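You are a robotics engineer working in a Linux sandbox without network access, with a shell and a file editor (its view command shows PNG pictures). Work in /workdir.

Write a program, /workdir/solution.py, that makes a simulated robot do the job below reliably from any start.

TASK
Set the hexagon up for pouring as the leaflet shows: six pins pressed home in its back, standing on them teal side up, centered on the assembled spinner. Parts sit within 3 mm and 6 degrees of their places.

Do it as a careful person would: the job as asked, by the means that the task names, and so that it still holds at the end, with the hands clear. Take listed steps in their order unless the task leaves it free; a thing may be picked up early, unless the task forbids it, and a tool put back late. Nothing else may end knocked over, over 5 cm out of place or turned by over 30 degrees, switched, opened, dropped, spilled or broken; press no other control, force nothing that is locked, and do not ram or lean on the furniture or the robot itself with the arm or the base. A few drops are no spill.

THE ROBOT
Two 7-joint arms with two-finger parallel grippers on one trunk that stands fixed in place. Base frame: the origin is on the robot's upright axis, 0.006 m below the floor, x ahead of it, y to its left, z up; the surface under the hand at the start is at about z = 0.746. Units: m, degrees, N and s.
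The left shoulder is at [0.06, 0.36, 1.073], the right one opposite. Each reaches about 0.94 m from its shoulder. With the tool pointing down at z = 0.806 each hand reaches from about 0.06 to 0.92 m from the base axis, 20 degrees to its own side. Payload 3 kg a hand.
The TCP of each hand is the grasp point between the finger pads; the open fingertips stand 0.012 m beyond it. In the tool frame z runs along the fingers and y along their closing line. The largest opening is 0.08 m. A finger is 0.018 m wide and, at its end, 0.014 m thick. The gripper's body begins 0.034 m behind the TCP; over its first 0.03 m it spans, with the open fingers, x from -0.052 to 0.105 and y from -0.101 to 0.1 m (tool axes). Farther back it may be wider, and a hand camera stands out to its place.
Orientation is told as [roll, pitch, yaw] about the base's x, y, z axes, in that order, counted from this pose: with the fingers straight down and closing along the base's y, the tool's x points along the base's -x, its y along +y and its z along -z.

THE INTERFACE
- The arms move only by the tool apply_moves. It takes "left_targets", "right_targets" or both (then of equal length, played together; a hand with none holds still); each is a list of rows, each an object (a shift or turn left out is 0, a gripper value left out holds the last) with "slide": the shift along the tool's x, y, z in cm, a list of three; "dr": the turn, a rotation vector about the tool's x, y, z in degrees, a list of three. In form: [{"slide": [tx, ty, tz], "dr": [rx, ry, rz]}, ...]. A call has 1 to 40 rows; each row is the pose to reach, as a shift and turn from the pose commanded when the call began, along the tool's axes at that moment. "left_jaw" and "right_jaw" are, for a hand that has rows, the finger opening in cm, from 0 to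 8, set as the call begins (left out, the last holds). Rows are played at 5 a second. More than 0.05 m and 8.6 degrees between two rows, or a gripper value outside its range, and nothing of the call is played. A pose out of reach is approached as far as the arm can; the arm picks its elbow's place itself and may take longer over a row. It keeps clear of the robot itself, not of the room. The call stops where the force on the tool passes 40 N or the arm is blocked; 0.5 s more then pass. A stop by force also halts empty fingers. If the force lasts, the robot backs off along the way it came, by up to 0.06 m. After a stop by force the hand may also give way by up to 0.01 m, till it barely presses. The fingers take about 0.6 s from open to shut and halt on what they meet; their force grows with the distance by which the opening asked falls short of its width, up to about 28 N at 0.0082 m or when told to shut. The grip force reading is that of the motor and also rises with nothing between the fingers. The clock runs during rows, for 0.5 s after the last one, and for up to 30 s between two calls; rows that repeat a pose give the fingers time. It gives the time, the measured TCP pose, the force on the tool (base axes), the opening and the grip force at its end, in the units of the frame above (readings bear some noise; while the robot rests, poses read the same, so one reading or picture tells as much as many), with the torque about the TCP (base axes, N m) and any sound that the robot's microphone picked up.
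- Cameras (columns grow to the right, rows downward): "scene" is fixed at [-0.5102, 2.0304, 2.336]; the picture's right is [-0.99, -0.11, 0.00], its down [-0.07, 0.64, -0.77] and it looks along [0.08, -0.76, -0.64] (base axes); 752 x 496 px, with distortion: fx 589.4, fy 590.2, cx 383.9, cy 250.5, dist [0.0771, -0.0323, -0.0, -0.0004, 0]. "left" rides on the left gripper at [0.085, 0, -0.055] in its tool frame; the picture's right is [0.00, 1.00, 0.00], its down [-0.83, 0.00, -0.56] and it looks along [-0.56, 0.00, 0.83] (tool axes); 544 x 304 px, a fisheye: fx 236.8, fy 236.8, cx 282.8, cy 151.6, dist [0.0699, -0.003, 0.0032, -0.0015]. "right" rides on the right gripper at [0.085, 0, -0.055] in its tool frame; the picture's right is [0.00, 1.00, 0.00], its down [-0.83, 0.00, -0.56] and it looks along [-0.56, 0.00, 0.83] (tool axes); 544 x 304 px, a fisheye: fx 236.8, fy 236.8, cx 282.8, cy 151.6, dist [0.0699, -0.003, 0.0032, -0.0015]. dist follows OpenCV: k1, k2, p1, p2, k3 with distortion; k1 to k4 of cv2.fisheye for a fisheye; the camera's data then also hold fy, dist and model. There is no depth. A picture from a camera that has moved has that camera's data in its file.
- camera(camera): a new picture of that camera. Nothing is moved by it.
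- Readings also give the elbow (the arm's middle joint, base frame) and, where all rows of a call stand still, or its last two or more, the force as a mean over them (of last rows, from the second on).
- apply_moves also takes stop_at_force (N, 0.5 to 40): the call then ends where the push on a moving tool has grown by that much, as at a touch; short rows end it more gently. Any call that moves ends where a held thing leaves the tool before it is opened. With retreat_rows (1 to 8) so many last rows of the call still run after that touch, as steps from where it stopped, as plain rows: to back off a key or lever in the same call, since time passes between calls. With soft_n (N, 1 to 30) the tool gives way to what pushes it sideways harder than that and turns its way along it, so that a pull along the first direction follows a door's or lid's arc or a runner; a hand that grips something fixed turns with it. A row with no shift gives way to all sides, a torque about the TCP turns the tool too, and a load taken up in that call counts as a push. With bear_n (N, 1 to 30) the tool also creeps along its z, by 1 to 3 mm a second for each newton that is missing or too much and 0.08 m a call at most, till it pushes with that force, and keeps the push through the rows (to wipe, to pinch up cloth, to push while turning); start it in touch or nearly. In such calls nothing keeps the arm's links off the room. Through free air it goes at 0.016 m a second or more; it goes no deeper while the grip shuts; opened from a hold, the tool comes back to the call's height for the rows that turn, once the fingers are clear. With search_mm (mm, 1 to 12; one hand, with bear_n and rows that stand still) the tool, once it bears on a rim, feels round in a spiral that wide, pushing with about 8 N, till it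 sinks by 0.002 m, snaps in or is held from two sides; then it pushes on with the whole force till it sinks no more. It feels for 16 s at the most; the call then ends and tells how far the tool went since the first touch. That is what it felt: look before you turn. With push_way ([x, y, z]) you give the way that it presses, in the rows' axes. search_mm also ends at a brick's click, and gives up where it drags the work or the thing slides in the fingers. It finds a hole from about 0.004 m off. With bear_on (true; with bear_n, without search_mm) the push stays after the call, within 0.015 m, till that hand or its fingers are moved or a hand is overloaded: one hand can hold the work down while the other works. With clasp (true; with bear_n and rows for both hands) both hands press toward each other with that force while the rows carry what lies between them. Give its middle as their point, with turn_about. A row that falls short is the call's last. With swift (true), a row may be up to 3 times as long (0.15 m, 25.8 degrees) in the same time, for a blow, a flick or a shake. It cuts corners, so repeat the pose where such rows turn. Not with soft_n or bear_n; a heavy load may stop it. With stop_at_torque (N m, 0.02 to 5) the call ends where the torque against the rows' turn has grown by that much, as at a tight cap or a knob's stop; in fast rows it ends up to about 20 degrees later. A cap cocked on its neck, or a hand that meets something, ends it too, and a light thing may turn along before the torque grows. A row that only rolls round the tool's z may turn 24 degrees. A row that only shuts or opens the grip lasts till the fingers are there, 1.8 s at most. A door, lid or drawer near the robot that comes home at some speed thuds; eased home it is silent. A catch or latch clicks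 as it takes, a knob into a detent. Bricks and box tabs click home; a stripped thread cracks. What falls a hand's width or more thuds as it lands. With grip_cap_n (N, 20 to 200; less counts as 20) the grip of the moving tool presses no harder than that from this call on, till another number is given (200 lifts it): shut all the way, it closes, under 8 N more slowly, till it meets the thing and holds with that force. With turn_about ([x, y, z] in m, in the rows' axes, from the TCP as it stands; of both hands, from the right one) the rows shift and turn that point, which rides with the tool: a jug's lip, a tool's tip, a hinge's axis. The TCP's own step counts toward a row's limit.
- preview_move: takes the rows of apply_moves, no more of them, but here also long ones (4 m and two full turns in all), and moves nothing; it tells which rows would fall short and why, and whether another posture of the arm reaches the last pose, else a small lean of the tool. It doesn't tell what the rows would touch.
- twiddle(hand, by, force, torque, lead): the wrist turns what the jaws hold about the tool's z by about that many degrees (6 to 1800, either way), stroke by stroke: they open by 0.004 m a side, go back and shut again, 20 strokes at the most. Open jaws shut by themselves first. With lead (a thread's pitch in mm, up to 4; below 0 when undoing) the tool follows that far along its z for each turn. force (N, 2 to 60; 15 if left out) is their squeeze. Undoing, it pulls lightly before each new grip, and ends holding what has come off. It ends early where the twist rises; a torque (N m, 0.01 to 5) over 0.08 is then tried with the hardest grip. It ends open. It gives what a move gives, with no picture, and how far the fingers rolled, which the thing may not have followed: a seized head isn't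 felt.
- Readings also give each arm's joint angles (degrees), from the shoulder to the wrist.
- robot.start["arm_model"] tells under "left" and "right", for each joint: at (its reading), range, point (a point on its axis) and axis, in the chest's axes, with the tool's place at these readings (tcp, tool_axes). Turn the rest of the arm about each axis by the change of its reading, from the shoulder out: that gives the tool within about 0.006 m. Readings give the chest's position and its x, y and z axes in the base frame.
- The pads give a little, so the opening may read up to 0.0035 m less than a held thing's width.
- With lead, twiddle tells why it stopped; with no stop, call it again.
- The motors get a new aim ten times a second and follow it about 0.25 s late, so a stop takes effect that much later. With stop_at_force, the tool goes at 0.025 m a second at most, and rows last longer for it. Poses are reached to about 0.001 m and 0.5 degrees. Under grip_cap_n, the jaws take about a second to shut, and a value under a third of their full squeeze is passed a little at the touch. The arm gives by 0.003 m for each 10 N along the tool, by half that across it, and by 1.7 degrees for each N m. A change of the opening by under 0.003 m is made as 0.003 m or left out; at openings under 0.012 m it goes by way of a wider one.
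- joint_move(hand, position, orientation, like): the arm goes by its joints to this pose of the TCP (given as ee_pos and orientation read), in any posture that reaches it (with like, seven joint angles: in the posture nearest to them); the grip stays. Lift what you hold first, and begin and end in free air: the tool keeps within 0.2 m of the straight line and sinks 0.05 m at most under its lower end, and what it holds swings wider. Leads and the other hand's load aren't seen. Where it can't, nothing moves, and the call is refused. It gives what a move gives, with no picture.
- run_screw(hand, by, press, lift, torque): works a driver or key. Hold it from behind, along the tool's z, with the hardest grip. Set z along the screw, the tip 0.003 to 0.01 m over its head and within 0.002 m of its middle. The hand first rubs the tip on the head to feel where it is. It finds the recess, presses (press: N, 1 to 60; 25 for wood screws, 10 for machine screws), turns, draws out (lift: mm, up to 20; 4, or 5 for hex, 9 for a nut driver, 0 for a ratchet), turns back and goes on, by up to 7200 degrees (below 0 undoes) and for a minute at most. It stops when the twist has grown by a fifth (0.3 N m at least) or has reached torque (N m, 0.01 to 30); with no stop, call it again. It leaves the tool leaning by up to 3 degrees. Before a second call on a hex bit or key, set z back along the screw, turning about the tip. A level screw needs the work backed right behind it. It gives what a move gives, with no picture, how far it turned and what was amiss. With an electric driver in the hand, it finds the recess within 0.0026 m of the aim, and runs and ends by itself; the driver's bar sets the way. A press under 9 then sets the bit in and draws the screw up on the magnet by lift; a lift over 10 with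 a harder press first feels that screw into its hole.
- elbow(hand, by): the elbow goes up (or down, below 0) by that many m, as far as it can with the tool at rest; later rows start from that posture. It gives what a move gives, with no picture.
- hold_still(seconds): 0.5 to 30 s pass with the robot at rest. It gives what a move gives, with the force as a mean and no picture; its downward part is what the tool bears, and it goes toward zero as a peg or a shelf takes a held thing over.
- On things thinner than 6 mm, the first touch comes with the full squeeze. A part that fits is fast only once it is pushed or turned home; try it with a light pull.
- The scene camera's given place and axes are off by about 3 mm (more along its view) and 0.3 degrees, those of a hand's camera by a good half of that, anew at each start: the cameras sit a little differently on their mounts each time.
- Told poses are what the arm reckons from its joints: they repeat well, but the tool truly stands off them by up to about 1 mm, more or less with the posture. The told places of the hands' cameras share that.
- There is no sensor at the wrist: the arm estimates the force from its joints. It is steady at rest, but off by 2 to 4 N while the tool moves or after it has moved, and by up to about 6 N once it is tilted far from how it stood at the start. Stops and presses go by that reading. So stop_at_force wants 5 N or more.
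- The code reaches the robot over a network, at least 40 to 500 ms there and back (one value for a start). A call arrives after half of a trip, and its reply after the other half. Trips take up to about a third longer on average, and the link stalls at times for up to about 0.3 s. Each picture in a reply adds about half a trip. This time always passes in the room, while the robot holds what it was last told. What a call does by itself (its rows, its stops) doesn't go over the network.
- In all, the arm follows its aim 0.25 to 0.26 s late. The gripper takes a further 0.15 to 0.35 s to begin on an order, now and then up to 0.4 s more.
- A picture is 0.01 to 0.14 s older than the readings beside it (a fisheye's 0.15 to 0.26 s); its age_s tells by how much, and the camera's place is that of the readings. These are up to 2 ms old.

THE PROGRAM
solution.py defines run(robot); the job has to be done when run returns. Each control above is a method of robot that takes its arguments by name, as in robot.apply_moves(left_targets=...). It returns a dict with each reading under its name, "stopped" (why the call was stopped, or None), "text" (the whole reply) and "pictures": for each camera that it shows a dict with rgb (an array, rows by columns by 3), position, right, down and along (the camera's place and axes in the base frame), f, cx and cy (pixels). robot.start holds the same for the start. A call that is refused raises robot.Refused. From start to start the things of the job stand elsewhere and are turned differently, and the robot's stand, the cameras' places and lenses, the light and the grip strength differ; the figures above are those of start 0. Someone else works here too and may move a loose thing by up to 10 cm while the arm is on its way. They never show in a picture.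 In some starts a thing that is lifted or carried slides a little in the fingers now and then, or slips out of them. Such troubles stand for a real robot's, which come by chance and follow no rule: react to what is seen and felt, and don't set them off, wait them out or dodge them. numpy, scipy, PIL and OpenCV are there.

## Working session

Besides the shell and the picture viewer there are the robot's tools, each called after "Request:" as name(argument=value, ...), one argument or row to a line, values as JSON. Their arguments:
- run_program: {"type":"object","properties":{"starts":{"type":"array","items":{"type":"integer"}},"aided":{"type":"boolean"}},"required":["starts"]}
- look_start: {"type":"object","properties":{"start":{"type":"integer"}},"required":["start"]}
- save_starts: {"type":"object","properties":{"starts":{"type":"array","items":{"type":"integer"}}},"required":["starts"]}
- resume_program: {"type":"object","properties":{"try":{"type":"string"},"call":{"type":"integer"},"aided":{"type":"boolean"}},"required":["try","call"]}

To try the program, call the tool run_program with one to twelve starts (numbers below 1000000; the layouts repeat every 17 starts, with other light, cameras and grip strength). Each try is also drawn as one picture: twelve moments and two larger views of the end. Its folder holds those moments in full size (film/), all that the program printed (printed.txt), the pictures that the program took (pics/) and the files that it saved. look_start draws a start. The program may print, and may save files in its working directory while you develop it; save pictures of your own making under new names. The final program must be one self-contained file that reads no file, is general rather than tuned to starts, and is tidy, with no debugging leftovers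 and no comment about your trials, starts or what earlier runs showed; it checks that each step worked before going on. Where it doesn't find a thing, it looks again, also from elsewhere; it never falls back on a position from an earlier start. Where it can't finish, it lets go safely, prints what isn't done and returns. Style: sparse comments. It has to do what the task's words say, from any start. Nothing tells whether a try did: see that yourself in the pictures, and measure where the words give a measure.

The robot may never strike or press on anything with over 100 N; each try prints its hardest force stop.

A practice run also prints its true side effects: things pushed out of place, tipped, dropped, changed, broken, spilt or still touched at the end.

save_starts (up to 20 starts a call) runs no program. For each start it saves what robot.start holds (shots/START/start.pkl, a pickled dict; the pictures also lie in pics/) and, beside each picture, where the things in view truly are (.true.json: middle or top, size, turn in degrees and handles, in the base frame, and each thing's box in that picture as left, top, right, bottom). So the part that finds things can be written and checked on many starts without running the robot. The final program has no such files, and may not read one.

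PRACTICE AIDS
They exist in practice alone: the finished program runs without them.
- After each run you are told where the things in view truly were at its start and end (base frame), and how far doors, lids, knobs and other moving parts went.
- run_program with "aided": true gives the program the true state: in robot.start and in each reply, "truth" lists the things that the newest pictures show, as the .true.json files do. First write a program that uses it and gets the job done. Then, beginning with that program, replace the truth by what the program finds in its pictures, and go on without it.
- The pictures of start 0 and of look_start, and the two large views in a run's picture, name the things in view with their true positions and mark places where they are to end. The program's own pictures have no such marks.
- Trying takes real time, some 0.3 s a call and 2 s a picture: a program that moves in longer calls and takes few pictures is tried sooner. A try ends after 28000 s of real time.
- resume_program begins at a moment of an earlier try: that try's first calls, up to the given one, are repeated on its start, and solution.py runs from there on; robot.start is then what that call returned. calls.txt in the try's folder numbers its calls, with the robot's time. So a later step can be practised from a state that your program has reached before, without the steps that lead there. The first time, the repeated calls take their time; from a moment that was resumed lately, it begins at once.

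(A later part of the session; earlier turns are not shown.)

View /workdir/m.png

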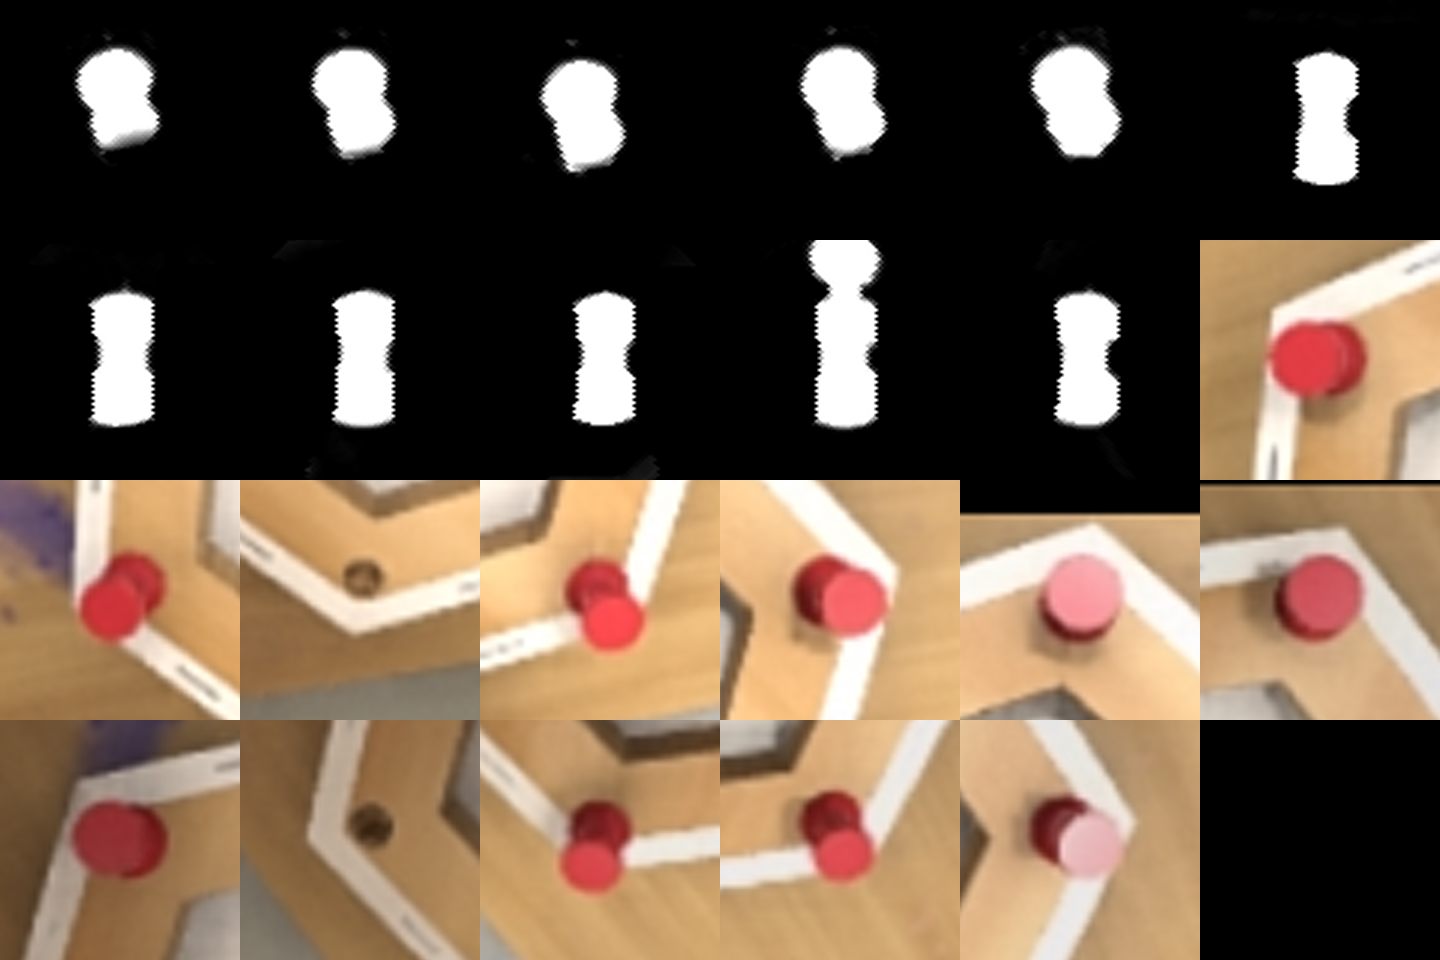

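```bash
cd /workdir && ls && wc -l src/*.py dev/*.py && cat dev/build.sh && cat src/a_geom.py
```

```text
__pycache__
dev
m.png
m2.png
pics
runs
shots
solution.py
src
start0
truth.py
   210 src/a_geom.py
   154 src/b_rig.py
   170 src/c_kit.py
   161 src/d_pins.py
   279 src/e_bench.py
   374 src/f_pins.py
    66 dev/base.py
    12 dev/drift.py
    22 dev/ex1.py
    13 dev/ex10.py
    12 dev/ex11.py
    26 dev/ex2.py
    42 dev/ex3.py
    28 dev/ex4.py
    24 dev/ex5.py
    32 dev/ex6.py
    58 dev/ex7.py
    12 dev/ex8.py
    18 dev/ex9.py
    34 dev/lib.py
    10 dev/mont.py
    64 dev/mot.py
    44 dev/rec.py
    12 dev/show.py
    12 dev/t1.py
     7 dev/t10.py
    11 dev/t11.py
     9 dev/t2.py
    48 dev/t3.py
    11 dev/t4.py
    11 dev/t5.py
    18 dev/t6.py
    20 dev/t7.py
    17 dev/t8.py
    15 dev/t9.py
    40 dev/t_cal.py
    60 dev/t_cal2.py
    26 dev/tools.py
     8 dev/u1.py
    19 dev/u2.py
    11 dev/u3.py
    28 dev/u4.py
    19 dev/u5.py
    11 dev/u6.py
    12 dev/u7.py
    12 dev/u8.py
    23 dev/u9.py
  2325 total
cd /workdir; cat src/*.py dev/rec.py dev/$1.py > solution.py; python3 -m pyflakes solution.py 2>/dev/null; python3 -m py_compile solution.py
"""Pins into the hexagon's back, spinner put together, hexagon turned over and centred on it."""
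import cv2
import numpy as np
from scipy.optimize import least_squares
from scipy.spatial.transform import Rotation

MM = 0.001
UP = np.array([0.0, 0.0, 1.0])
DOWNWARD = np.diag([-1.0, 1.0, -1.0])
HANDS = ("left", "right")


class Trouble(Exception):
    """A step did not work."""


# ---------------------------------------------------------------- geometry

def vec(*v):
    return np.array(v, float)


def norm(v):
    return float(np.linalg.norm(v))


def unit(v):
    v = np.asarray(v, float)
    return v / (np.linalg.norm(v, axis=-1, keepdims=True) + 1e-12)


def heading(deg):
    a = np.radians(deg)
    return np.stack([np.cos(a), np.sin(a), 0 * a], -1)


def bearing(v):
    return float(np.degrees(np.arctan2(v[1], v[0])))


def wrap(deg, period=360.0):
    return (deg + period / 2) % period - period / 2


def at_height(p, z):
    return vec(p[0], p[1], z)


def apart(p, q):
    return norm(np.asarray(p)[:2] - np.asarray(q)[:2])


def turn(axis, deg):
    return Rotation.from_rotvec(unit(axis) * np.radians(deg)).as_matrix()


def rpy(roll, pitch, yaw):
    return Rotation.from_euler("xyz", [roll, pitch, yaw], degrees=True).as_matrix() @ DOWNWARD


def down(yaw):
    return rpy(0, 0, yaw)


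def axes(z, x):
    z = unit(z)
    x = unit(x - z * (z @ x))
    return np.column_stack([x, np.cross(z, x), z])


def angle_between(A, B):
    return float(np.degrees(Rotation.from_matrix(A.T @ B).magnitude()))


def tilt_of(n):
    return float(np.degrees(np.arccos(np.clip(abs(unit(n)[2]), 0, 1))))


# ---------------------------------------------------------------- cameras

class View:
    """A fisheye picture with its place; the columns of R are right, down and along."""

    def __init__(self, picture, mount):
        self.rgb = picture["rgb"].astype(np.float32)
        self.grey = self.rgb.mean(2)
        soft = cv2.GaussianBlur(self.rgb, (0, 0), 0.6) + 6
        self.red = np.log(soft[..., 0] / soft[..., 1])
        self.rosy = cv2.erode(self.red - 0.6 * np.log(soft[..., 1] / soft[..., 2]), np.ones((3, 3), np.uint8))
        self.f = vec(picture["f"], picture["fy"])
        self.c = vec(picture["cx"], picture["cy"])
        self.k = np.asarray(picture["dist"], float)
        told = np.column_stack([picture[k] for k in ("right", "down", "along")])
        self.told = vec(*picture["position"]), Rotation.from_matrix(told).as_matrix()
        self.blind = np.zeros(self.rgb.shape[:2], bool)
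        self.remount(mount)

    def remount(self, mount):
        p, R = self.told
        self.p, self.R = p + R @ mount[:3], R @ Rotation.from_rotvec(mount[3:]).as_matrix()

    def _stretch(self, t):
        t2 = t * t
        return 1 + t2 * (self.k[0] + t2 * (self.k[1] + t2 * (self.k[2] + t2 * self.k[3])))

    def project(self, P):
        q = (np.asarray(P) - self.p) @ self.R
        r = np.hypot(q[..., 0], q[..., 1]) + 1e-12
        t = np.minimum(np.arctan2(r, q[..., 2]), 1.45)
        return self.c + self.f * q[..., :2] * (t * self._stretch(t) / r)[..., None]

    def rays(self, uv):
        q = (np.asarray(uv, float) - self.c) / self.f
        r = np.linalg.norm(q, axis=-1) + 1e-12
        t = r.copy()
        for _ in range(8):
            t = r / self._stretch(t)
        return np.concatenate([q * (np.sin(t) / r)[..., None], np.cos(t)[..., None]], -1) @ self.R.T

    def on_plane(self, uv, z):
        d = self.rays(uv)
        return self.p + d * ((z - self.p[2]) / np.minimum(d[..., 2], -1e-3))[..., None]

    def sees(self, uv, margin=2):
        h, w = self.blind.shape
        u, v = uv[..., 0], uv[..., 1]
        inside = (u > margin) & (u < w - 1 - margin) & (v > margin) & (v < h - 1 - margin)
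        inside &= np.linalg.norm((uv - self.c) / self.f, axis=-1) < 1.12
        return inside & ~self.blind[np.clip(v, 0, h - 1).astype(int), np.clip(u, 0, w - 1).astype(int)]


def sample(image, uv):
    uv = uv.astype(np.float32)
    return cv2.remap(image, uv[..., 0], uv[..., 1], cv2.INTER_LINEAR, borderMode=cv2.BORDER_REPLICATE)


def segment(a, b, n):
    """Points on an edge, and points a little farther along it."""
    a, b = np.asarray(a, float), np.asarray(b, float)
    P = a + np.outer((np.arange(n) + 0.5) / n, b - a)
    return P, P + (b - a) * 1e-3


def joined(parts):
    return np.concatenate([p for p, _ in parts]), np.concatenate([q for _, q in parts])


def any_edge(view, line):
    profile = sample(view.rgb, line)
    return np.linalg.norm(profile[:, 6:-2] + profile[:, 5:-3] - profile[:, 3:-5] - profile[:, 2:-6], axis=2)


def brighter_outside(view, line):
    profile = sample(view.grey, line)
    return profile[:, 6:-2] + profile[:, 5:-3] - profile[:, 3:-5] - profile[:, 2:-6]


def dark_line(view, line):
    profile = cv2.blur(sample(view.grey, line), (3, 1))
    return 2 * (np.minimum(profile[:, 8:], profile[:, :-8]) - profile[:, 4:-4])


def find_edges(view, uv, ahead, reach, response):
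    """The nearest strong edges across a drawn outline: their places, normals and strengths."""
    t = unit(ahead - uv)
    n = np.stack([t[:, 1], -t[:, 0]], 1)
    s = np.arange(-reach - 3, reach + 3.01, 0.5)
    line = uv[:, None] + s[None, :, None] * n[:, None]
    g = sum(response(view, line + k * t[:, None]) for k in (-1, 0, 1)) / 3
    s = s[4:-4]
    i = np.argmax((g * np.exp(-0.5 * (s / (1.2 * reach)) ** 2))[:, 2:-2], 1) + 2
    rows = np.arange(len(i))
    i = np.clip(i + (g[rows, i + 1] > g[rows, i]) - (g[rows, i - 1] > g[rows, i]), 1, len(s) - 2)
    a, b, c = g[rows, i - 1], g[rows, i], g[rows, i + 1]
    offset = s[i] + 0.5 * np.clip(0.5 * (a - c) / np.minimum(a - 2 * b + c, -1e-6), -1, 1)
    seen = view.sees(uv + reach * n) & view.sees(uv - reach * n)
    return uv + offset[:, None] * n, n, np.where(seen, b, np.nan)


def fit_edges(views, model, x0, sigma, reaches, response=any_edge):
    """Fits model(x, view), edges in space, to the pictures; sigma is the doubt in x0.

    Returns x and the share of the visible edges that were met.
    """
    x0, sigma = np.asarray(x0, float), np.asarray(sigma, float)
    y = np.zeros(len(x0))
    share = 0.0
    for reach in reaches:
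        found = [find_edges(v, *[v.project(P) for P in model(x0 + y * sigma, v)], reach, response) for v in views]
        strength = np.concatenate([s for _, _, s in found])
        good = np.nan_to_num(strength) > 6
        if good.sum() < 8:
            return x0, 0.0

        def misses(y):
            parts = []
            for v, (e, n, _) in zip(views, found):
                P = model(x0 + y * sigma, v)[0]
                parts.append(((v.project(P) - e) * n).sum(1))
            return np.concatenate(parts)[good]

        r = misses(y)
        J = np.column_stack([(misses(y + 1e-3 * d) - r) / 1e-3 for d in np.eye(len(y))])
        dy = np.zeros(len(y))
        for scale in (0.6, 0.4, 0.25, 0.15, 0.15):
            w = 1 / (1 + ((r + J @ dy) / max(scale * reach, 0.4)) ** 2)
            dy = -np.linalg.solve(J.T @ (J * w[:, None]) + np.eye(len(y)), J.T @ (w * r) + y)
        y = y + dy
        share = float((np.abs(misses(y)) < 0.9).sum() / (~np.isnan(strength)).sum())
    return x0 + y * sigma, share
```

```bash
cd /workdir && cat src/b_rig.py
```

```text
# ---------------------------------------------------------------- the robot

SHOULDER = {"left": vec(0.06, 0.36, 1.073), "right": vec(0.06, -0.36, 1.073)}
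SIDE = {"left": 1, "right": -1}
CAMERA_AT = vec(0.085, 0, -0.055)
CAMERA_PITCH = 34.25


def other(hand):
    return HANDS[hand == "left"]


def swing_and_yaw(R):
    """Splits an orientation into a lean (a rotation vector) and a turn about the upright."""
    axis = np.cross(-UP, R[:, 2])
    swing = unit(axis) * np.arctan2(norm(axis), -R[2, 2])
    return swing, bearing(-(Rotation.from_rotvec(-swing).as_matrix() @ R)[:, 0])


def wrist_turn(hand, p, R):
    """How far the last joint is from the middle of its range."""
    wrist = p - 0.2 * R[:, 2]
    return wrap(swing_and_yaw(R)[1] - bearing(wrist - SHOULDER[hand]) + 45 * SIDE[hand])


def eye(target, distance, yaw, slant):
    """The hand's pose that shows target well clear of the fingers, seen slant degrees off the upright."""
    R = rpy(0, CAMERA_PITCH - 10 - slant, yaw)
    sight = heading(yaw) * np.sin(np.radians(slant)) - UP * np.cos(np.radians(slant))
    return target - distance * sight - R @ CAMERA_AT, R


def in_reach(hand, p, R):
    d = p - 0.207 * R[:, 2] - SHOULDER[hand]
    span = norm(d - 0.088 * unit(d - R[:, 2] * (d @ R[:, 2])))
    return 0.17 < span < 0.705 and abs(wrist_turn(hand, p, R)) < 155


def hand_pieces(opening):
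    """The fingers and the gripper's body as convex pieces, in the tool's frame."""
    def slab(z, x, y0, y1, side):
        return [(sx * x * MM, side * (opening / 2 + y * MM), z * MM) for sx in (-1, 1) for y in (y0, y1)]

    pieces = []
    for side in (-1, 1):
        pieces.append(slab(12, 9, 0, 12, side) + slab(-3, 9, 0, 15, side))
        pieces.append(slab(-3, 9.5, 2, 15, side) + slab(-34, 11, 9, 27, side))
    return [np.array(p) for p in pieces]


def cover(view, pieces, pose, mask, margin=0):
    p, R = pose
    for piece in pieces:
        between = (piece[:, None] + piece[None]).reshape(-1, 3) / 2
        hull = cv2.convexHull(np.round(view.project(p + between @ R.T)).astype(np.int32))
        cv2.fillConvexPoly(mask, hull, 1)
        if margin:
            cv2.polylines(mask, [hull], True, 1, 2 * margin + 1)


def mask_fingers(view):
    mask = np.zeros(view.blind.shape, np.uint8)
    body = [np.array([(x, y + dy, z) for x in (-0.024, 0.024) for dy in (0, 0.02) for z in (-0.034, -0.045)])
            for y in np.arange(-0.1, 0.09, 0.02)]
    cover(view, hand_pieces(view.opening) + body, view.tool, mask, 2)
    view.blind = mask > 0


class Rig:
    """Moves the arms to poses in the base frame and takes pictures."""

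    def __init__(self, robot):
        self.robot = robot
        self.reply = robot.start
        self.aim = {h: self.pose(h) for h in HANDS}
        self.mount = {h: np.zeros(6) for h in HANDS}

    def pose(self, hand):
        return vec(*self.reply[hand + "_ee_pos"]), rpy(*self.reply[hand + "_orientation"])

    def opening(self, hand):
        return float(self.reply[hand + "_opening"])

    def force(self, hand):
        return vec(*self.reply[hand + "_wrist_force"])

    def rows(self, hand, poses):
        p0, R0 = self.aim[hand]
        rows, last = [], np.zeros(3)
        for p, R in poses:
            short = Rotation.from_matrix(R0.T @ R).as_rotvec(degrees=True)
            last = min((short, short - 360 * unit(short)), key=lambda dr: norm(dr - last))
            rows.append({"slide": (100 * (p - p0) @ R0).tolist(), "dr": last.tolist()})
        return rows

    def play(self, paths, jaws=None, **options):
        """Plays paths of poses; returns why it was stopped, or None."""
        count = max(len(path) for path in paths.values())
        paths = {h: path + path[-1:] * (count - len(path)) for h, path in paths.items()}
        for first in range(0, count, 40):
            part = {h: path[first:first + 40] for h, path in paths.items()}
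            call = {h + "_targets": self.rows(h, path) for h, path in part.items()}
            call.update({h + "_jaw": 100 * float(j) for h, j in (jaws or {}).items() if j is not None})
            self.reply = self.robot.apply_moves(**call, **options)
            stopped = self.reply["stopped"] or ("out of reach" if "out of reach" in self.reply["text"] else None)
            for h, path in part.items():
                self.aim[h] = self.pose(h) if stopped or "bear_n" in options else path[-1]
            if stopped:
                return stopped
        return None

    def line(self, hand, p=None, R=None, step=0.04, start=None):
        """Poses along a straight line, eased at both ends; the wrist turns the way that it can."""
        p0, R0 = start or self.aim[hand]
        p, R = p0 if p is None else np.asarray(p, float), R0 if R is None else R
        (s0, y0), (s1, y1) = swing_and_yaw(R0), swing_and_yaw(R)
        spin = wrap(y1 - y0)
        if abs(spin) > 20:
            spin += 360 * round((wrist_turn(hand, p, R) - wrist_turn(hand, p0, R0) - spin) / 360)
        count = max(norm(p - p0) / min(step, 0.04), (abs(spin) + np.degrees(norm(s1 - s0))) / 7)
        count = int(np.ceil(count + 1e-6))
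        weights = np.r_[0.4, np.ones(count - 1), 0.6] if count > 1 else np.ones(1)
        return [(p0 + t * (p - p0), Rotation.from_rotvec(s0 + t * (s1 - s0)).as_matrix() @ down(y0 + t * spin))
                for t in np.cumsum(weights) / weights.sum()]

    def route(self, hand, poses, step=0.04):
        path = [self.aim[hand]]
        for p, R in poses:
            path += self.line(hand, p, R, step, path[-1])
        return path[1:]

    def reaches(self, hand, poses):
        path = self.route(hand, poses)
        path = path[::-max(3, -(-len(path) // 40))][::-1]
        return self.robot.preview_move(**{hand + "_targets": self.rows(hand, path)})

    def move(self, hand, p=None, R=None, step=0.04, jaw=None, rest=1, **options):
        path = self.line(hand, p, R, step)
        return self.play({hand: path + path[-1:] * rest}, {hand: jaw}, **options)

    def shift(self, hand, d, **options):
        return self.move(hand, self.aim[hand][0] + d, **options)

    def grip(self, hand, opening, rows=5):
        self.play({hand: [self.aim[hand]] * rows}, {hand: opening})
        return self.opening(hand)

    def look(self, hand):
        view = View(self.robot.camera(camera=hand)["pictures"][hand], self.mount[hand])
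        view.hand, view.tool, view.opening = hand, self.pose(hand), self.opening(hand)
        mask_fingers(view)
        return view
```

```bash
cd /workdir && cat src/c_kit.py
```

```text
# ---------------------------------------------------------------- finding the parts
# Sizes are in mm for a kit of scale 1.

APOTHEM, BORDER, RECESS, RECESS_DEEP, THICK, HOLES = 85.0, 77.8, 60.0, 12.0, 16.3, 83.4
PLATTER_R, PLATTER_WALL, PLATTER_RIM, PLATTER_FLOOR = 111.0, 4.0, 7.0, 19.0
FOOT_R, FOOT_RIM, SPINDLE_TOP = 66.8, 6.5, 41.0
DISC_R, DISC_TOP, KNOB_R, KNOB = 57.5, 24.7, 13.3, 17.0
BOARD_HALF, BOARD_THICK = vec(426, 164.5, 0), 8.0
RACK_AT, RACK_HALF = vec(256.8, -121.3, 11.6), vec(116.6, 11.7, 0)
PEG_AT, LEAFLET_FROM, CLOTH_FROM = vec(-149, -101, 21), 188.0, -445.0
ORIGIN = np.zeros(3)


def ring(r, n, c=ORIGIN):
    a = np.arange(n) * 360 / n
    return c + r * heading(a), c + r * heading(a - 0.1)


def polygon(corners, n, trim=0.06):
    following = np.roll(corners, -1, 0)
    return joined([segment(a + trim * (b - a), b - trim * (b - a), n) for a, b in zip(corners, following)])


def hexagon(apothem):
    return apothem / np.cos(np.pi / 6) * heading(60 * np.arange(6))


def rectangle(half, c=ORIGIN):
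    return c + half * np.array([(1, 1, 0), (-1, 1, 0), (-1, -1, 0), (1, -1, 0)])


class Shape:
    """Edges in a level plane, so high over the board; plain points have no edge near them."""

    def __init__(self, edges, level, yaws=(0,), plain=(), response=any_edge):
        self.edges, self.level, self.yaws, self.response = joined(edges), level, yaws, response
        self.plain = np.concatenate([p for p, _ in plain]) if plain else np.zeros((0, 3))


SHAPES = {
    "platter": Shape([ring(75.5, 60), ring(91, 60)], PLATTER_FLOOR, plain=[ring(r, 16) for r in (30, 45, 60)],
                     response=dark_line),
    "hexagon": Shape([polygon(hexagon(a), 10) for a in (APOTHEM, BORDER, RECESS)], THICK, range(0, 60, 5),
                     [ring(r, 12) for r in (20, 40)]),
    "foot": Shape([ring(FOOT_R, 72)], FOOT_RIM, plain=[ring(r, 20) for r in (42, 54)]),
    "disc": Shape([ring(DISC_R, 72)], DISC_TOP, plain=[ring(r, 20) for r in (36, 46)]),
    "board": Shape([polygon(rectangle(BOARD_HALF), 30, 0.02), polygon(rectangle(RACK_HALF, RACK_AT), 12)], 0,
                   np.arange(-125, -55, 1.0)),
}


class Part:
    """A shape at a place; share tells how much of its visible edges the pictures bore out."""

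    def __init__(self, shape, p, R, scale, share=0.0):
        self.shape, self.p, self.R, self.scale, self.share = shape, np.asarray(p, float), R, scale, share

    def at(self, mm):
        return self.p + np.asarray(mm) @ self.R.T * MM * self.scale

    def local(self, P):
        return (np.asarray(P) - self.p) @ self.R / (MM * self.scale)

    def edges(self):
        return self.at(self.shape.edges[0]), self.at(self.shape.edges[1])

    def varied(self, x):
        return Part(self.shape, self.p + x[:3], Rotation.from_rotvec(x[3:6], degrees=True).as_matrix() @ self.R,
                    self.scale + x[6])

    def fitted(self, views, reaches=(5, 3, 2, 2), rise=0.5, tilt=0.05, scale=0.002):
        """The part where the pictures show it; the doubts are in mm, degrees and parts of 1."""
        x, share = fit_edges(views, lambda x, view: self.varied(x).edges(), np.zeros(7),
                             [10 * MM, 10 * MM, rise * MM, tilt, tilt, 4, scale], reaches, self.shape.response)
        part = self.varied(x)
        part.share = share
        return part


class Plan:
    """Pictures laid out on a level plane, as the strengths of edges in eight directions."""
    CELL, LOW, HIGH = 2 * MM, vec(0.2, -0.72), vec(1.0, 0.8)

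    def __init__(self, views, z):
        self.z = z
        grid = np.stack(np.meshgrid(*map(np.arange, self.LOW, self.HIGH, [self.CELL] * 2), z, indexing="ij"), -1)[:, :, 0]
        self.xy, total, weight = grid[..., :2], 0, 1e-6
        for view in views:
            uv = view.project(grid)
            image = np.log(sample(view.rgb, uv) + 20)
            gx, gy = cv2.Sobel(image, -1, 0, 1), cv2.Sobel(image, -1, 1, 0)
            xx, xy, yy = [cv2.transform(a * b, np.ones((1, 3))) for a, b in ((gx, gx), (gx, gy), (gy, gy))]
            g = np.sqrt(np.abs([c * c * xx + 2 * c * s * xy + s * s * yy for c, s, _ in heading(np.arange(8) * 22.5).tolist()]))
            w = view.sees(uv, 4) * (0.3 / np.linalg.norm(grid - view.p, axis=2).astype(np.float32)) ** 6
            total, weight = total + w * np.tanh(np.maximum(g - 1.5 * np.roll(g, 4, 0), 0) / 0.6), weight + w
        self.seen = (weight > 2e-3).astype(np.float32)
        self.edges = [cv2.dilate(e * self.seen, np.ones((3, 3), np.uint8)) for e in total / weight]

    def mean(self, maps, points, ways):
        cells = np.round(points[:, :2] / self.CELL).astype(int)
        pad, (h, w) = np.abs(cells).max(), self.seen.shape
        maps, seen = [np.pad(m, pad) for m in maps], np.pad(self.seen, pad)
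        total = sum(maps[way][i:i + h, j:j + w] for (i, j), way in zip(cells + pad, ways))
        return total / np.maximum(sum(seen[i:i + h, j:j + w] for i, j in cells + pad), 0.7 * len(cells))

    def search(self, shape, scale, taken=()):
        """The best place for a shape outside the taken circles, with its score as the share."""
        bias = np.zeros_like(self.seen)
        if len(shape.plain):
            bias -= self.mean([np.max(self.edges, 0)], shape.plain * MM * scale, [0] * len(shape.plain))
        for c, r in taken:
            bias[np.linalg.norm(self.xy - c[:2], axis=2) < r] = -9
        found = []
        for yaw in shape.yaws:
            P, Q = (points[::2] for points in Part(shape, ORIGIN, turn(UP, yaw), scale).edges())
            ways = np.round(np.arctan2(*(Q - P)[:, 1::-1].T) * 8 / np.pi + 4).astype(int) % 8
            score = self.mean(self.edges, P, ways) + bias
            best = np.unravel_index(score.argmax(), score.shape)
            found.append(Part(shape, vec(*self.xy[best], self.z), turn(UP, yaw), scale, float(score[best])))
        return max(found, key=lambda part: part.share)


def pad_edges(opening):
    """The black pads' outline as the hand's camera sees it, in the tool's frame."""
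    x, y, back, tip = 9.6, 9.2, -4.6, 9.3
    edges = [((x, y, back + 2), (x, y, tip - 2)), ((x, 7, tip), (x, 2, tip)), ((-x, 2, back), (-x, 7, back)),
             ((3 - x, y, back), (x - 2, y, back)), ((-x, 0.7, back + 5), (-x, 0.7, back + 1))]
    edges = np.array(edges) * MM + vec(0, opening / 2, 0)
    return joined([segment(b, a, 6) for a, b in edges] + [segment(a, b, 6) for a, b in edges * vec(1, -1, 1)])


def seat_camera(views, mount):
    """Shifts the camera's mount until the open pads are drawn where the pictures show them."""
    def model(shift, view):
        view.remount(np.r_[shift, mount[3:]])
        return tuple(view.tool[0] + P @ view.tool[1].T for P in pad_edges(view.opening))

    def contrast(shift):
        uv, ahead = (views[0].project(P) for P in model(shift, views[0]))
        n = unit(ahead - uv)[:, ::-1] * vec(2, -2)
        outside, inside = np.log(sample(views[0].grey, np.stack([uv + n, uv - n])) + 15)
        return np.minimum(outside - inside, 0.7).sum()

    blinds = [v.blind for v in views]
    for v in views:
        v.blind = np.zeros_like(v.blind)
    guess = max(np.mgrid[-6:7, -6:7, -9:10:3].reshape(3, -1).T * MM, key=contrast)
    shift, share = fit_edges(views, model, guess, [10 * MM] * 3, (3, 2, 2), brighter_outside)
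    for v, blind in zip(views, blinds):
        v.blind = blind
    return shift if share > 0.5 else mount[:3]


def calibrate(views, part):
    """Finds how a camera sits on its hand, along with the place and size of the part that it shows."""
    def seen_with(x, view):
        view.remount(np.r_[mount[:3], x[7:]])
        return part.varied(x).edges()

    mount, x = np.zeros(6), np.zeros(10)
    sigma = [10 * MM] * 3 + [0.2, 0.2, 3, 0.05] + [0.003] * 3
    for reaches in ((9, 7, 5, 3), (3, 2), (2, 2)):
        mount[:3] = seat_camera(views, mount)
        x, share = fit_edges(views, seen_with, x, sigma, reaches, part.shape.response)
        mount[3:] = x[7:]
    part = part.varied(x)
    part.share = share
    return mount, part
```

```bash
cd /workdir && cat src/d_pins.py
```

```text
# ---------------------------------------------------------------- finding pins

HEAD, NEEDLE, PIN_R = 16.0, 8.0, 7.0
PIN_PROFILE = [(0.2, 5.8), (1.2, 6.1), (3.2, 6.1), (4.4, 4.0), (11.7, 4.0), (14.9, 6.4), (15.8, 6.4)]


def distance_table(profile):
    """Signed distance to the head's surface, over the length from its top (-20 to 36) and the radius."""
    grid = np.stack(np.meshgrid(np.arange(-20, 36, 0.1), np.arange(0, 30, 0.1)), -1)
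    points = np.array([(0, 0)] + profile + [(profile[-1][0], 0)], float)
    gap = np.inf
        t = np.clip((grid - a) @ (b - a) / norm(b - a) ** 2, 0, 1)
        gap = np.minimum(gap, np.linalg.norm(grid - a - t[..., None] * (b - a), axis=-1))
    inside = grid[..., 1] < np.interp(grid[..., 0], *np.array(profile).T, left=0, right=0)
    return np.where(inside, -gap, gap).astype(np.float32)


PIN_TABLE = distance_table(PIN_PROFILE)


class Pin:
    """c is the middle of the head and n points along the needle; miss is None until it is measured."""

    def __init__(self, c, n, scale, miss=0.0):
        self.c, self.n, self.scale, self.miss = np.asarray(c, float), unit(n), scale, miss

    def at(self, mm):
        """The point on the axis so far from the head's top."""
        return self.c + self.n * (mm - HEAD / 2) * MM * self.scale

    def extremes(self):
        """Points round both flanges, and the needle's tip."""
        rim = heading(np.arange(0, 360, 30)) @ axes(self.n, vec(0.6, 0.8, 0.1)).T * PIN_R * MM * self.scale
        return np.vstack([self.at(0) + rim, self.at(HEAD) + rim, self.at(HEAD + NEEDLE)])

    def outline(self):
        """Upright cylinders that hold the pin: middle, radius in mm and top."""
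        if self.miss is None:
            return [(self.c, 20, self.c[2] + 0.012)]
        top = self.extremes()[:, 2].max()
        return [(self.at(4), 8, top), (self.at(12), 8, top), (self.at(21), 3, top)]

    def silhouette(self, origin, rays, soft, bloat=0.0):
        w = (origin + rays * (rays @ (self.c - origin))[:, None] - self.c) / (MM * self.scale)
        t = np.arange(-10.5, 10.6, 0.7)
        a = (w @ self.n)[:, None] + (rays @ self.n)[:, None] * t
        r = np.sqrt(np.maximum((w * w).sum(1)[:, None] + t * t - a * a, 0))
        gap = sample(PIN_TABLE, np.stack([a + HEAD / 2 + 20, r], -1) * 10).min(1)
        return 0.5 - 0.5 * np.tanh((gap - bloat) / soft)


def red_above_ground(view, size):
    """How much redder a picture is than the ground around things of up to size pixels."""
    disc = cv2.getStructuringElement(cv2.MORPH_ELLIPSE, (int(size) | 1,) * 2)
    return view.red - cv2.morphologyEx(cv2.blur(view.red, (3, 3)), cv2.MORPH_OPEN, disc)


def red_spots(view, z):
    """Rays to the pin-sized red spots of a picture, for pins at about the height z."""
    lift = red_above_ground(view, np.clip(22 * MM * view.f[0] / (view.p[2] - z), 11, 51))
    count, labels, stats, middles = cv2.connectedComponentsWithStats(((lift > 0.22) & ~view.blind).astype(np.uint8))
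    spots = []
    for i in range(1, count):
        place = view.on_plane(middles[i], z)
        area = stats[i, 4] * (norm(place - view.p) / view.f[0] / MM) ** 2
        if 50 < area < 900 and stats[i, 4] > 8 and view.sees(middles[i], 4) and norm(place - view.p) < 0.7 \
                and lift[labels == i].max() > 0.33 and np.median(view.rgb[labels == i, 0]) > 25:
            spots.append(place)
    return spots


class Patch:
    """The part of a picture around a pin, as rays and how red each is from 0 to 1."""

    def __init__(self, view, c, radius=15 * MM):
        pixel = norm(c - view.p) / view.f[0]
        reach = int(radius / pixel)
        uv = np.mgrid[-reach:reach + 1, -reach:reach + 1].reshape(2, -1).T
        uv = uv[(np.linalg.norm(uv, axis=1) <= reach) & (uv.sum(1) % 2 == 0)] + np.round(view.project(c)).astype(int)
        self.uv = uv[view.sees(uv, 0)]
        red = view.red[self.uv[:, 1], self.uv[:, 0]] if len(self.uv) > 50 else np.zeros(len(self.uv))
        self.shows_pin = len(red) > 50 and np.percentile(red, 95) - np.percentile(red, 35) > 0.3
        if self.shows_pin:
            middle = (np.percentile(red, 95) + np.percentile(red, 35)) / 2
            ground, pin = np.percentile(red[red < middle], 70), np.percentile(red[red > middle], 35)
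            # A shiny face is pale, but still rosier than wood or grey.
            rosy = view.rosy[self.uv[:, 1], self.uv[:, 0]]
            rosy = (rosy - max(np.percentile(rosy[red <= ground], 80), -0.05) - 0.12) / 0.12
            self.share = np.clip(np.maximum((red - ground) / (pin - ground), rosy), 0, 1)
        self.origin, self.rays, self.soft = view.p, view.rays(self.uv), 1.1 * pixel / MM

    def middle(self):
        return unit(self.share ** 2 @ self.rays)

    def errors(self, pin, bloat=0.0):
        return pin.silhouette(self.origin, self.rays, self.soft, bloat) - self.share


def refine_pin(patches, pin, sigma, rounds=8):
    """Fits a pin to its red silhouettes; sigma holds the doubts in its place (x, y, z) and in its direction."""
    side = unit(np.cross(pin.n, UP + vec(1e-3, 2e-3, 0)))
    sigma = np.r_[sigma, 0.2]

    def varied(y):
        x = y * sigma
        return Pin(pin.c + x[:3], pin.n + x[3] * side + x[4] * np.cross(side, pin.n), pin.scale), x[5]

    def errors(y):
        return np.concatenate([p.errors(*varied(y)) for p in patches])

    y = np.zeros(6)
    steps = vec(0.1 * MM, 0.1 * MM, 0.1 * MM, 0.015, 0.015, 0.1) / sigma
    for _ in range(rounds):
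        r = errors(y)
        J = np.column_stack([(errors(y + d) - r) / d.sum() for d in np.diag(steps)])
        w = 6 / (1 + (r / 0.5) ** 2)
        dy = np.linalg.solve(J.T @ (J * w[:, None]) + np.eye(6), J.T @ (w * r) + y)
        y -= dy
        if np.abs(dy / steps).max() < 0.3:
            break
    best = varied(y)[0]
    best.miss = float((errors(y) ** 2).sum() / sum(p.share.sum() for p in patches))
    return best


def needle_shows(views, pin):
    """How much less red it is where the needle would be than beside it."""
    total = 0.0
    for view in views:
        along = np.array([pin.at(a) for a in np.arange(HEAD + 1, HEAD + NEEDLE - 1.5, 0.5)])
        side = unit(np.cross(pin.n, pin.c - view.p)) * 2 * MM
        red = sample(view.red, view.project(np.stack([along, along + side, along - side])))
        total += np.clip(np.minimum(red[1], red[2]) - red[0], -0.1, 0.3).mean()
    return total / len(views)


def crossing(origins, rays, near, weight=0.02):
    """The point nearest to some lines, drawn a little toward near."""
    across = [np.eye(3) - np.outer(d, d) for d in rays]
    return np.linalg.solve(sum(across) + weight ** 2 * np.eye(3),
                           sum(A @ o for A, o in zip(across, origins)) + weight ** 2 * near)


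def find_pin(views, near, scale):
    """The pin near a point, however it lies, from pictures taken from different places."""
    c = near
    for radius in (20 * MM, 15 * MM, 15 * MM):
        patches = [Patch(v, c, radius) for v in views]
        if not all(p.shows_pin for p in patches):
            return None
        c = crossing([p.origin for p in patches], [p.middle() for p in patches], c)
    ways = [UP, -UP] + [heading(a) + UP * rise for rise in (0, 0.8, -0.8) for a in range(0, 360, 40 if rise else 20)]
    ways.sort(key=lambda n: sum((p.errors(Pin(c, n, scale)) ** 2).sum() for p in patches))
    sigma = [3 * MM] * 3 + [0.5] * 2
    fits = [refine_pin(patches, Pin(c, n, scale), sigma, 5) for n in ways[:3]]
    best = min(fits, key=lambda pin: pin.miss)
    fits = [refine_pin(patches, Pin(best.c, sign * best.n, scale), sigma) for sign in (1, -1)]
    return min(fits, key=lambda pin: pin.miss - 0.3 * needle_shows(views, pin))
```

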